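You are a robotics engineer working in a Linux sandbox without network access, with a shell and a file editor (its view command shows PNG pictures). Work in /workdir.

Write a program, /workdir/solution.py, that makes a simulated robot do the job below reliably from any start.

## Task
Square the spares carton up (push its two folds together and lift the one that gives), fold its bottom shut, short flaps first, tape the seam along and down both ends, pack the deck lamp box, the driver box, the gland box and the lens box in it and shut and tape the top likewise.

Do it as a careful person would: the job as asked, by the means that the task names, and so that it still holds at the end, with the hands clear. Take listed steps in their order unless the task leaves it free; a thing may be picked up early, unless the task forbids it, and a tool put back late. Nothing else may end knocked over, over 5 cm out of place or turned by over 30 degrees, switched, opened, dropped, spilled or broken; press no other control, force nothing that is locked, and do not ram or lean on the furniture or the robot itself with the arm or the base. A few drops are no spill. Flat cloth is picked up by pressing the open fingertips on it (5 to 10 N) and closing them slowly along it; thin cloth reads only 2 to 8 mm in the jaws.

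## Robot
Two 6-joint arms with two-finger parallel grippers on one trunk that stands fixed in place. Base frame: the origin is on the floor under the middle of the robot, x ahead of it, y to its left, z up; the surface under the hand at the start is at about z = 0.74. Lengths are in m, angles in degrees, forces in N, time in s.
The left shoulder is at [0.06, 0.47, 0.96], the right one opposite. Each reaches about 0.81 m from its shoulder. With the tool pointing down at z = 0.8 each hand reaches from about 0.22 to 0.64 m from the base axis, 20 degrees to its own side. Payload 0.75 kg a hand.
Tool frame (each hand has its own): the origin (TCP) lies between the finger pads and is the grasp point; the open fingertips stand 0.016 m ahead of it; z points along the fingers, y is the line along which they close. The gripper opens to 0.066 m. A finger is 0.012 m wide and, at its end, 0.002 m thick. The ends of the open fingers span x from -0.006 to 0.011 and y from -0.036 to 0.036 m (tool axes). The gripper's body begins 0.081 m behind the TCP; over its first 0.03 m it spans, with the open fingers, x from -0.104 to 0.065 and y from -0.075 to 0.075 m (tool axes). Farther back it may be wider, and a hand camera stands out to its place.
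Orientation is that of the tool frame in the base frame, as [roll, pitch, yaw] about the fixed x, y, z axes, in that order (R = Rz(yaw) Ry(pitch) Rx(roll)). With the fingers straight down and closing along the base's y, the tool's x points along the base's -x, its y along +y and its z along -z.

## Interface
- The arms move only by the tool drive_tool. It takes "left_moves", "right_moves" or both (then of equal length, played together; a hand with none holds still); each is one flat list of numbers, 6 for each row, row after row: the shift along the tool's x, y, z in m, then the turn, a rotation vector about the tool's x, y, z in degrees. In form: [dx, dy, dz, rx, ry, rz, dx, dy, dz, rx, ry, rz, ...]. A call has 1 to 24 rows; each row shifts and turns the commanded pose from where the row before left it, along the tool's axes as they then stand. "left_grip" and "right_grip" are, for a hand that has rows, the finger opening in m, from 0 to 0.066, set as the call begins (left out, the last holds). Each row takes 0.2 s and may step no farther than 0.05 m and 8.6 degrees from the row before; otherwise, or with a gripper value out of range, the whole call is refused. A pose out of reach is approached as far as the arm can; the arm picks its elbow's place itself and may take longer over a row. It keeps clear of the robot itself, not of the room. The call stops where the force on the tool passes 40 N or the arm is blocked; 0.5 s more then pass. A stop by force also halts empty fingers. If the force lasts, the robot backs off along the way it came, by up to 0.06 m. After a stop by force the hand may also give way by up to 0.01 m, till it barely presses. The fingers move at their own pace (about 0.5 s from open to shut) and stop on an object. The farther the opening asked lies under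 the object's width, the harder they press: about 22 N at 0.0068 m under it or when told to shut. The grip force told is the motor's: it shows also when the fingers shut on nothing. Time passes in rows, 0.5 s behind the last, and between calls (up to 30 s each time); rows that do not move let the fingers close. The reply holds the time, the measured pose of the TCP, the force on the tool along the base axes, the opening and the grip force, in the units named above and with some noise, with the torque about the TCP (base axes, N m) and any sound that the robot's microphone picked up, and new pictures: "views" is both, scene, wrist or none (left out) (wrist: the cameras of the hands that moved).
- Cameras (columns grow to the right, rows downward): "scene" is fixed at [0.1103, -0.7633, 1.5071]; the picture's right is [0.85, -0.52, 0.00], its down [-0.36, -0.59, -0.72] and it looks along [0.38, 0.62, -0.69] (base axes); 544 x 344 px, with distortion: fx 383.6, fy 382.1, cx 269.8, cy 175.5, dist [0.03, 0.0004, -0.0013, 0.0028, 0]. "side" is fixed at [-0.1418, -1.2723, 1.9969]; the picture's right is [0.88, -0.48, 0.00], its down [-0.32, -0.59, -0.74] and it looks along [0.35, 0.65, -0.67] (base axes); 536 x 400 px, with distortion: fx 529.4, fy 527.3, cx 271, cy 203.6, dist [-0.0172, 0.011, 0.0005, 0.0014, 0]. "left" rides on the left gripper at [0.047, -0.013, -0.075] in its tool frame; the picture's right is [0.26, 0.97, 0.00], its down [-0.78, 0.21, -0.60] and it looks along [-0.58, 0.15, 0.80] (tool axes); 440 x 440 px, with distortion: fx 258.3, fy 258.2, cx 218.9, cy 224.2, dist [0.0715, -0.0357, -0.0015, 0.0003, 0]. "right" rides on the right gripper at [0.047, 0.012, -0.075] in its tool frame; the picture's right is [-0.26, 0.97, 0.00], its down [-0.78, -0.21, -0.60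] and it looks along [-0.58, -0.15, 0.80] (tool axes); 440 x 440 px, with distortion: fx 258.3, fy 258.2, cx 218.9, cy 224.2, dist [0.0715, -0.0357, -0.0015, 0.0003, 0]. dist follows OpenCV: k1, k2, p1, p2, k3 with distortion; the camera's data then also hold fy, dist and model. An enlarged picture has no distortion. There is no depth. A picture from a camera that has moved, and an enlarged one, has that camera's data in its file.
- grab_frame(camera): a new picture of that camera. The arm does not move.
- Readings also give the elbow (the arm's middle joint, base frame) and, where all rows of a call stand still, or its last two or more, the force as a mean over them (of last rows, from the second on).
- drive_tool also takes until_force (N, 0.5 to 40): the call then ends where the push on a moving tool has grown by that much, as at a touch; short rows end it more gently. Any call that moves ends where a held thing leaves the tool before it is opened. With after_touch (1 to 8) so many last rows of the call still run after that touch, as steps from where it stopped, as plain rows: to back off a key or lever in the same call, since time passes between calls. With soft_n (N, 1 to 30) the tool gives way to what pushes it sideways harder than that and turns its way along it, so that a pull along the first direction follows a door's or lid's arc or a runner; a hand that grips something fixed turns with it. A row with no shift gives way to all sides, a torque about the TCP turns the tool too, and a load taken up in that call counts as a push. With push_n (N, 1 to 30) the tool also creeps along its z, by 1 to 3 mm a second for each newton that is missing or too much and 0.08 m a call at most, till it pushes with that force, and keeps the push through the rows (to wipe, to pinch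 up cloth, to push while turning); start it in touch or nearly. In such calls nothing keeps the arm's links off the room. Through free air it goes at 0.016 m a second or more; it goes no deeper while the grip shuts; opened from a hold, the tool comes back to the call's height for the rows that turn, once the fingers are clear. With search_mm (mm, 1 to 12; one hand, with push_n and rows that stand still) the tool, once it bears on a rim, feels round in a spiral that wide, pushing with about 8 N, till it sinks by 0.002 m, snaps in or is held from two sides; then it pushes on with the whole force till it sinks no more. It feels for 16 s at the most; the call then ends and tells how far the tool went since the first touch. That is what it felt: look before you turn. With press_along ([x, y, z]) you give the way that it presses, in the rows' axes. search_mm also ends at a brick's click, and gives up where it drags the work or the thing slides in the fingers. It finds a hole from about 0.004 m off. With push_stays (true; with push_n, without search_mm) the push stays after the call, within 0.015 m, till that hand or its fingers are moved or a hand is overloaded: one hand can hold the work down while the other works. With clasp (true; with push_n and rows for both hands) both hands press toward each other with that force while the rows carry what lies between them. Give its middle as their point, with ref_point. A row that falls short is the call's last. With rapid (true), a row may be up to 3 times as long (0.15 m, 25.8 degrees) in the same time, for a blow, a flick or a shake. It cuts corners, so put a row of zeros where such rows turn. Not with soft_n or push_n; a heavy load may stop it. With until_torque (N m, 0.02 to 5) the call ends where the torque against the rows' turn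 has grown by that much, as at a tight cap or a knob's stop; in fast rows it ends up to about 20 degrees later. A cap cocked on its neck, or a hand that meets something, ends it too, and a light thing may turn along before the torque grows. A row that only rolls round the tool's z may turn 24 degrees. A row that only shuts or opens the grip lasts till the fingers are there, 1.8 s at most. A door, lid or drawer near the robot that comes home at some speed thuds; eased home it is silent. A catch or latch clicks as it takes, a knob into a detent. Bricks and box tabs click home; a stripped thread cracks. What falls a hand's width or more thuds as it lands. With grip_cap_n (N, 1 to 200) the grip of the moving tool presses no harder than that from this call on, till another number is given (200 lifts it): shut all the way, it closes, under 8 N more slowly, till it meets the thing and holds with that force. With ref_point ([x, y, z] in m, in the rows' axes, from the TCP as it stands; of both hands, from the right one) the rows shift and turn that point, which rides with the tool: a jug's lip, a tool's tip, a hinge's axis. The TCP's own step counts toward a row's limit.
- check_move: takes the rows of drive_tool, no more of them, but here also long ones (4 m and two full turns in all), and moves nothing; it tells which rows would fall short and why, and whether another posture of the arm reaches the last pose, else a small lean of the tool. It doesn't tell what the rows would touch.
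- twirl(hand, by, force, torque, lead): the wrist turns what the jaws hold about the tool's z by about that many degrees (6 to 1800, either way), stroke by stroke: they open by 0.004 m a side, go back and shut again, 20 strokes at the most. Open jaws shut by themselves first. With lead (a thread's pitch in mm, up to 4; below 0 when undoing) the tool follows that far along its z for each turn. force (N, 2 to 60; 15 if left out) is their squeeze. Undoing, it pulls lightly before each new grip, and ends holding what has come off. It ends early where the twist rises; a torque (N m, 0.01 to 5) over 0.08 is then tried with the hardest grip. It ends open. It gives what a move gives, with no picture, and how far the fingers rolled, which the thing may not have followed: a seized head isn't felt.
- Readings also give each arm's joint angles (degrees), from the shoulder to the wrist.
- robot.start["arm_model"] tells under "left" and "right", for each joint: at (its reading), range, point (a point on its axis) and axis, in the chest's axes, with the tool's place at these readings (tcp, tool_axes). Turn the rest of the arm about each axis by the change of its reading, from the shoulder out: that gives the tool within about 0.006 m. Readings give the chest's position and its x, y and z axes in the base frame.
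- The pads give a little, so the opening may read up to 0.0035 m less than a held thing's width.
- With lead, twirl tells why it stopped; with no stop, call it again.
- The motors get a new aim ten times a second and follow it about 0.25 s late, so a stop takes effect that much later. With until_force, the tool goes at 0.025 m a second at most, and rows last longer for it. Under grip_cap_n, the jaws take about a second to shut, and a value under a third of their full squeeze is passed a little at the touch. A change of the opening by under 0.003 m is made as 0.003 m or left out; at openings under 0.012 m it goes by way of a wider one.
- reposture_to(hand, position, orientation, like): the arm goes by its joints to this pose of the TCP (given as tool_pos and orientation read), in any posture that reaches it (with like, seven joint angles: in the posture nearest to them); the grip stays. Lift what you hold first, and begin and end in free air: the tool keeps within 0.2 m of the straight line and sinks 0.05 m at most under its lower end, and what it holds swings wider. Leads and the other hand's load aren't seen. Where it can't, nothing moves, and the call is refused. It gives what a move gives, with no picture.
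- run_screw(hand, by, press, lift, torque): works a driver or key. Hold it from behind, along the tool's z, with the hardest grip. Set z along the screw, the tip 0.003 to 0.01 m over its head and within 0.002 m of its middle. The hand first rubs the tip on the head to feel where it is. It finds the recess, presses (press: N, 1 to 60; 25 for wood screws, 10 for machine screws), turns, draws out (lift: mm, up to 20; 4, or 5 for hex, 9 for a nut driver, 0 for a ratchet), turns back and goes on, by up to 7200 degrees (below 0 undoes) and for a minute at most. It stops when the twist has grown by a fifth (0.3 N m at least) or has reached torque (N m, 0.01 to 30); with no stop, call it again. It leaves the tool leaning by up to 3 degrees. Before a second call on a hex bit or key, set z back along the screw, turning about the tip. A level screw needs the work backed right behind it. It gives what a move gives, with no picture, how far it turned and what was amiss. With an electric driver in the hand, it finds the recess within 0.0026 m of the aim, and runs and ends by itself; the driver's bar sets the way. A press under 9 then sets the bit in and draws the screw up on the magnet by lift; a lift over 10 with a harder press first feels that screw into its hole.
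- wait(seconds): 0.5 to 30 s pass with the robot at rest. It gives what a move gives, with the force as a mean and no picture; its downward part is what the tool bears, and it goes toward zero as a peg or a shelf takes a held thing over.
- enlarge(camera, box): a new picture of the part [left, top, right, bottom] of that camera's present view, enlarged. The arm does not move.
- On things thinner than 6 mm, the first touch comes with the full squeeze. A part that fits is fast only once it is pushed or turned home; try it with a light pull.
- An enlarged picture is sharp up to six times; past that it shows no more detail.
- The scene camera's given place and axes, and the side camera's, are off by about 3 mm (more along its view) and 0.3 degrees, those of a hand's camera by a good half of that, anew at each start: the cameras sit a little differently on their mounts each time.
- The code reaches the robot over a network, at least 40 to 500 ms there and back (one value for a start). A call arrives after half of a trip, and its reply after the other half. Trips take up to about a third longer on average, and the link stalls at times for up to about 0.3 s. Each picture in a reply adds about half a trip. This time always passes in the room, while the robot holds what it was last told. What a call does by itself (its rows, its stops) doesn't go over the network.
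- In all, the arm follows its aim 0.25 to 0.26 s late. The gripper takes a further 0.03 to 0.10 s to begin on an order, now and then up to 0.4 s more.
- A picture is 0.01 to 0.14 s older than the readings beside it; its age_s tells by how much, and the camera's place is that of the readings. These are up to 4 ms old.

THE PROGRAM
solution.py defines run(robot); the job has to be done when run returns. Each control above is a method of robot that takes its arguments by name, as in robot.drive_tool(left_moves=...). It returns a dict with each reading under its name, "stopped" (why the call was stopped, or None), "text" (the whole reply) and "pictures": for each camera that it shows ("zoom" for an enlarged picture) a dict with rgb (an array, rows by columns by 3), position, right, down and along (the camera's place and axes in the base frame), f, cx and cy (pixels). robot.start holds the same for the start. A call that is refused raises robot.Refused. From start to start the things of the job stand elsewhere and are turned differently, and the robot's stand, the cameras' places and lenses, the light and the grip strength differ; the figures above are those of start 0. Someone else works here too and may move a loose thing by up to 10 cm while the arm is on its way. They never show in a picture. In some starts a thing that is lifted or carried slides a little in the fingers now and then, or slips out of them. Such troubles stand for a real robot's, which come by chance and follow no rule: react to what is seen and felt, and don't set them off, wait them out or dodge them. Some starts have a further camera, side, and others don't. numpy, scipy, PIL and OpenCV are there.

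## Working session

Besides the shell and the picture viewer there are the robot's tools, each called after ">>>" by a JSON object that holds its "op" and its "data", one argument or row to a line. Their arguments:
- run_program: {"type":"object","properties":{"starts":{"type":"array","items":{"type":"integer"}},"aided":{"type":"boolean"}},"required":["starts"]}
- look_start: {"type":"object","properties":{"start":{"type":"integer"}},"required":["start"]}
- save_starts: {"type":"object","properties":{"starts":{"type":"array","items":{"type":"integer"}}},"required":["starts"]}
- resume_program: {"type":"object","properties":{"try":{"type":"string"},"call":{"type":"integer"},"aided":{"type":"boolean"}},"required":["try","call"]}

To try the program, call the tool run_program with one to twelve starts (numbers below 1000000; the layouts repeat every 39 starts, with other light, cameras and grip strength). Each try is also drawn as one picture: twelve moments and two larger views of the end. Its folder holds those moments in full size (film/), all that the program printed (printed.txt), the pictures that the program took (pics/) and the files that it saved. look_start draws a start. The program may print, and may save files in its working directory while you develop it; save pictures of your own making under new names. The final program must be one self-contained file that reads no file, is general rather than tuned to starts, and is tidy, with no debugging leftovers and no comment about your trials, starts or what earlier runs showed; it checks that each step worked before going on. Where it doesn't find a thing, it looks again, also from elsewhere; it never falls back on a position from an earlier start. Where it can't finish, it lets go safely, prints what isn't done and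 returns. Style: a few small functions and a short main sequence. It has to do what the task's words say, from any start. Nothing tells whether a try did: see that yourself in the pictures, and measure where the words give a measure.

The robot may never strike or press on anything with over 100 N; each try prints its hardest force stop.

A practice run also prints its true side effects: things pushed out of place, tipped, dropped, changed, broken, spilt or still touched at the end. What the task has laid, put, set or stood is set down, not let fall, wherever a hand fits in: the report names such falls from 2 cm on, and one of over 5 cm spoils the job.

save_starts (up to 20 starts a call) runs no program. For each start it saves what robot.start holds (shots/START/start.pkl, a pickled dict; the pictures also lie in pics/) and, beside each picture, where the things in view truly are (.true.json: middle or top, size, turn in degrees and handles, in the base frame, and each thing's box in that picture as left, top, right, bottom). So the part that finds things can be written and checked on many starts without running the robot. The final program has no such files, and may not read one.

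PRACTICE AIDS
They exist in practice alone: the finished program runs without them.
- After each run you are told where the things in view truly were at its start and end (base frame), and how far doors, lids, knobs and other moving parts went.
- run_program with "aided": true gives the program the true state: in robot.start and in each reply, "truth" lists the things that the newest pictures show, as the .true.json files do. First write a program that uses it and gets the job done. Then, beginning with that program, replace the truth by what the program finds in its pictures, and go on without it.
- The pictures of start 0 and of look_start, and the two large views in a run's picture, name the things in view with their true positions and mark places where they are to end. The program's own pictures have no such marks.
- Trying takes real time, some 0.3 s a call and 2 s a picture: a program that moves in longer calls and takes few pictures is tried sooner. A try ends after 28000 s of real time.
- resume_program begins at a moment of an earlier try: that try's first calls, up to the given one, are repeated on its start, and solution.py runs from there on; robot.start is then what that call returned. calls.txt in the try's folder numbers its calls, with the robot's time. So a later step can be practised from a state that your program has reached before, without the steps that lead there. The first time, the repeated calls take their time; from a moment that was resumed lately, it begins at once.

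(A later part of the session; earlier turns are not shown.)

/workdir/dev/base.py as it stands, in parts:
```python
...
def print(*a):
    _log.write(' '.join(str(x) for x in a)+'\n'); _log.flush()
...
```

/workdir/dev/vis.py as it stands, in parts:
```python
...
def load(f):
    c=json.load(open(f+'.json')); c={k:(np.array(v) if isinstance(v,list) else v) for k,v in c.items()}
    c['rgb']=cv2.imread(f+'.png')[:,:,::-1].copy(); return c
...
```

```bash
cd /workdir; cat dev/lay.py dev/grid.py; ls runs | tail -8; ls runs/056* | head -30; cat runs/056*/log.txt | head -60; nproc; free -g | head -2; python3 -c "
import json,glob
d=json.load(open(glob.glob('shots/10/*scene*.true.json')[0] if glob.glob('shots/10/*scene*.true.json') else glob.glob('shots/10/pics/*scene*.true.json')[0]))
for t in (d if isinstance(d,list) else d.get('things',d)): print(t)
"
```

```text
import json,glob,numpy as np,cv2,pickle
def things(i):
    T={}
    for f in glob.glob(f'/workdir/shots/{i}/pics/*.true.json'):
        for t in json.load(open(f))['things']: T[t['name']]=t
    return T
if __name__=='__main__':
    names=set()
    ims=[]
    for i in range(39):
        T=things(i); names|=set(T)
        S=230; im=np.full((int(.95*S),int(1.35*S*0.66/0.66)-60,3),255,np.uint8)
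        def px(x,y): return (int((0.38-y)*200),int((1.0-x)*200))
        im=np.full((200,240,3),255,np.uint8)
        def rect(c,sx,sy,yaw,col):
            a=np.radians(yaw); e=np.array([np.cos(a),np.sin(a)]); f=np.array([-e[1],e[0]])
            P=[np.array(c[:2])+e*sx/2*s+f*sy/2*t for s,t in((1,1),(1,-1),(-1,-1),(-1,1))]
            cv2.polylines(im,[np.array([px(*p) for p in P])],True,col,1)
        for n,t in T.items():
            if n=='spares carton':
                a=np.radians(t['yaw']); c=np.array(t['centre'][:2])+0.075*np.array([np.cos(a),np.sin(a)])
                rect(c,0.37,0.25,t['yaw'],(0,100,200)); rect(t['centre'],0.22,0.25,t['yaw'],(0,100,200))
            elif 'size' in t and 'centre' in t: rect(t['centre'],t['size'][0],t['size'][1],t['yaw'],(0,0,255) if 'gun' in n else (200,0,0) if 'box' in n else (0,150,0))
        for y in(.47,-.47): cv2.circle(im,px(0.06,y),4,(0,0,0),-1)
        cv2.circle(im,px(0.4,0),1,(0,0,0),-1)
        cv2.putText(im,str(i),(2,12),0,0.45,(0,0,0),1); cv2.rectangle(im,(0,0),(239,199),(128,128,128))
        ims.append(im)
    ims+= [ims[0]*0]*3
    cv2.imwrite('/workdir/pics/t.png',np.vstack([np.hstack(ims[i:i+7]) for i in range(0,42,7)]))
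    print(names)
import sys,cv2,numpy as np
cols=int(sys.argv[1]); sc=float(sys.argv[2]); fs=sys.argv[3:]
ims=[]
for f in fs:
    im=cv2.imread(f)
    im=cv2.resize(im,None,fx=sc,fy=sc,interpolation=cv2.INTER_CUBIC if sc>1 else cv2.INTER_AREA)
    cv2.putText(im,f.split('/')[-1][:-4],(3,14),0,0.5,(0,255,255),1)
    ims.append(im)
H=max(i.shape[0] for i in ims);W=max(i.shape[1] for i in ims)
ims=[cv2.copyMakeBorder(i,0,H-i.shape[0],0,W-i.shape[1],0) for i in ims]
while len(ims)%cols: ims.append(ims[0]*0)
cv2.imwrite('/workdir/pics/t.png',np.vstack([np.hstack(ims[i:i+cols]) for i in range(0,len(ims),cols)]))
049_start10
050_start10
051_start10
052_start10
053_start10
054_start10
055_start10
056_start10
a.json
a.png
b.json
b.png
c.json
c.png
calls.txt
film
film.png
hist.pkl
log.txt
pics
printed.txt
solution.py
resumed 0.0004 ../054_start10/hist.pkl call 193
== tape_b after call 193 t 380.6
go 194 -0.06 0.006 30      roller s -72 side 4 z 12 phi 32 | read s -65 z 13 phi 31 w 21.7 F [-4,-1] T 0.15
   ! heard: rip
go 195 -0.06 0.005 -5      roller s -62 side -1 z 11 phi -6 | read s -58 z 14 phi -6 w 21.7 F [2,0] T -0.25
   ! heard: rip
go 196 -0.03 0.005 -5      roller s -36 side 2 z 11 phi -6 | read s -30 z 13 phi -6 w 21.7 F [-3,1] T -0.20
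   ! heard: rip
go 197 0 0.005 -5      roller s -3 side 5 z 12 phi -6 | read s 0 z 13 phi -6 w 21.7 F [-3,1] T -0.20
#198 L[431,18,952] e[0,1,2] F[-5,4,0] w0  | bbf 90 fbf 90 lbf 92 rbf 92 rw 88 c[0.336,-0.099,0.866] y-57 t90
#199 L[433,11,935] e[2,-5,25] F[3,-1,15] w0  | bbf 90 fbf 90 lbf 92 rbf 92 rw 88 c[0.336,-0.099,0.866] y-57 t90
   ! heard: rip
go 200 0.035 0.005 -5      roller s 31 side 2 z 11 phi -6 | read s 36 z 12 phi -6 w 21.7 F [-3,2] T -0.22
   ! heard: rip
go 201 0.07 0.005 -5      roller s 66 side 2 z 11 phi -6 | read s 71 z 12 phi -6 w 21.7 F [-3,0] T -0.18
   ! heard: rip
go 202 0.105 0.005 0      roller s 101 side 6 z 11 phi -1 | read s 105 z 11 phi -0 w 21.7 F [-5,-1] T -0.15
go 203 0.11 0.006 45      roller s 103 side 0 z 11 phi 45 | read s 108 z 10 phi 46 w 21.7 F [-7,0] T 0.13
go 204 0.13 0.002 60      roller s 125 side -1 z -0 phi 59 | read s 131 z -2 phi 60 w 21.7 F [-7,-3] T -0.30
go 205 0.134 -0.012 70      roller s 127 side 0 z -15 phi 69 | read s 134 z -18 phi 69 w 21.7 F [-10,-4] T -0.35
   ! heard: rip
go 206 0.108 -0.016 72      roller s 126 side -4 z -27 phi 66 | read s 126 z -20 phi 70 w 22.5 F [15,-6] T -0.76
   ! heard: rip
go 207 0.108 -0.035 72      roller s 126 side -6 z -51 phi 66 | read s 125 z -43 phi 70 w 22.5 F [4,-2] T -0.83
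go 208 0.108 -0.06 72      roller s 125 side -4 z -73 phi 67 | read s 124 z -66 phi 71 w 22.5 F [5,-1] T -0.78
go 209 0.112 -0.06 45      roller s 126 side -3 z -65 phi 41 | read s 121 z -60 phi 45 w 22.5 F [7,-7] T -0.27
go 210 0.15 -0.05 45      roller s 162 side -1 z -58 phi 41 | read s 156 z -54 phi 45 w 22.5 F [-8,-4] T -0.22
   ! heard: snap
go 212 0.2 0 45      roller s 213 side -1 z -9 phi 40 | read s 207 z -5 phi 45 w 22.5 F [-8,-4] T -0.21
#213 R[247,198,1028] e[0,0,0] F[0,-3,-4] w22 stopped in row 6 (right hand): the arm was blocked; the commanded pose is n | bbf 90 fbf 90 lbf 92 rbf 92 rw 88 c[0.341,-0.106,0.866] y-55 t90
go 213 0.2 0.05 30      roller s 210 side -6 z -45 phi 40 | read s 204 z -42 phi 43 w 22.5 F [-2,-4] T -0.18
2
               total        used        free      shared  buff/cache   available
Mem:               3           0           3           0           0           3
{'name': 'spares carton', 'centre': [0.38, -0.175, 0.742], 'size': [0.22, 0.101, 0.004], 'yaw': -90.0, 'tilt': 0, 'foot_top_z': [0.74, 0.743]}
{'name': 'deck lamp box', 'centre': [0.283, 0.039, 0.761], 'size': [0.052, 0.052, 0.042], 'yaw': -50.0, 'tilt': 0, 'foot_top_z': [0.74, 0.782], 'box': [145, 131, 179, 163]}
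{'name': 'spares carton inside', 'top': [0.335, -0.175, 0.818], 'size': [0.208, 0.138], 'yaw': -90.0}
{'name': 'driver box', 'centre': [0.468, 0.174, 0.755], 'size': [0.075, 0.046, 0.03], 'yaw': -34.0, 'tilt': 0, 'foot_top_z': [0.74, 0.77], 'box': [197, 90, 229, 110]}
{'name': 'gland box', 'centre': [0.332, 0.234, 0.756], 'size': [0.05, 0.066, 0.032], 'yaw': 122.0, 'tilt': 0, 'foot_top_z': [0.74, 0.772], 'box': [139, 89, 173, 116]}
{'name': 'lens box', 'centre': [0.59, 0.064, 0.753], 'size': [0.088, 0.044, 0.026], 'yaw': 79.0, 'tilt': 0, 'foot_top_z': [0.74, 0.766], 'box': [262, 94, 288, 123]}
{'name': 'spares carton left bottom flap', 'centre': [0.295, -0.14, 0.748], 'handles': [[0.265, -0.164, 0.749]], 'moves': 'turns', 'axis': [0.0, -1.0, 0.03], 'pivot': [0.333, -0.14, 0.748], 'now': 0.0, 'shut_open': [90.0, 0.0], 'box': [169, 171, 229, 227]}
{'name': 'spares carton left wall', 'centre': [0.38, -0.14, 0.748], 'moves': 'turns', 'axis': [-1.0, 0.0, 0.0], 'pivot': [0.38, -0.215, 0.749], 'now': 2.0, 'shut_open': [90.0, 0.0], 'box': [201, 158, 271, 213]}
{'name': 'spares carton front bottom flap', 'centre': [0.291, -0.175, 0.742], 'handles': [[0.261, -0.139, 0.742]], 'moves': 'turns', 'axis': [0.0, 1.0, 0.0], 'pivot': [0.329, -0.175, 0.742], 'now': 0.0, 'shut_open': [90.0, 0.0], 'box': [167, 184, 227, 256]}
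{'name': 'spares carton left top flap', 'centre': [0.465, -0.14, 0.748], 'handles': [[0.495, -0.14, 0.748]], 'moves': 'turns', 'axis': [0.0, 1.0, -0.03], 'pivot': [0.427, -0.14, 0.748], 'now': 0.0, 'shut_open': [90.0, 0.0], 'box': [240, 148, 302, 196]}
{'name': 'spares carton back bottom flap', 'centre': [0.291, -0.325, 0.751], 'handles': [[0.261, -0.361, 0.751]], 'moves': 'turns', 'axis': [0.0, -1.0, 0.0], 'pivot': [0.329, -0.325, 0.751], 'now': 0.0, 'shut_open': [90.0, 0.0], 'box': [192, 215, 282, 318]}
{'name': 'spares carton front top flap', 'centre': [0.469, -0.175, 0.742], 'handles': [[0.499, -0.175, 0.742]], 'moves': 'turns', 'axis': [0.0, -1.0, 0.0], 'pivot': [0.431, -0.175, 0.742], 'now': 0.0, 'shut_open': [90.0, 0.0], 'box': [271, 150, 303, 197]}
{'name': 'spares carton back wall', 'centre': [0.38, -0.325, 0.751], 'moves': 'turns', 'axis': [-1.0, 0.0, 0.0], 'pivot': [0.38, -0.435, 0.749], 'now': 178.0, 'shut_open': [90.0, 0.0], 'box': [228, 196, 335, 299]}
{'name': 'spares carton right bottom flap', 'centre': [0.295, -0.36, 0.744], 'handles': [[0.265, -0.336, 0.744]], 'moves': 'turns', 'axis': [0.0, 1.0, -0.03], 'pivot': [0.333, -0.36, 0.744], 'now': -0.0, 'shut_open': [90.0, 0.0], 'box': [244, 298, 283, 318]}
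{'name': 'spares carton right wall', 'centre': [0.38, -0.36, 0.744], 'moves': 'turns', 'axis': [-1.0, 0.0, 0.0], 'pivot': [0.38, -0.285, 0.743], 'now': 2.0, 'shut_open': [90.0, 0.0], 'box': [285, 276, 332, 300]}
{'name': 'spares carton back top flap', 'centre': [0.469, -0.325, 0.751], 'handles': [[0.499, -0.325, 0.751]], 'moves': 'turns', 'axis': [0.0, 1.0, 0.0], 'pivot': [0.431, -0.325, 0.751], 'now': 0.0, 'shut_open': [90.0, 0.0], 'box': [274, 185, 368, 273]}
```

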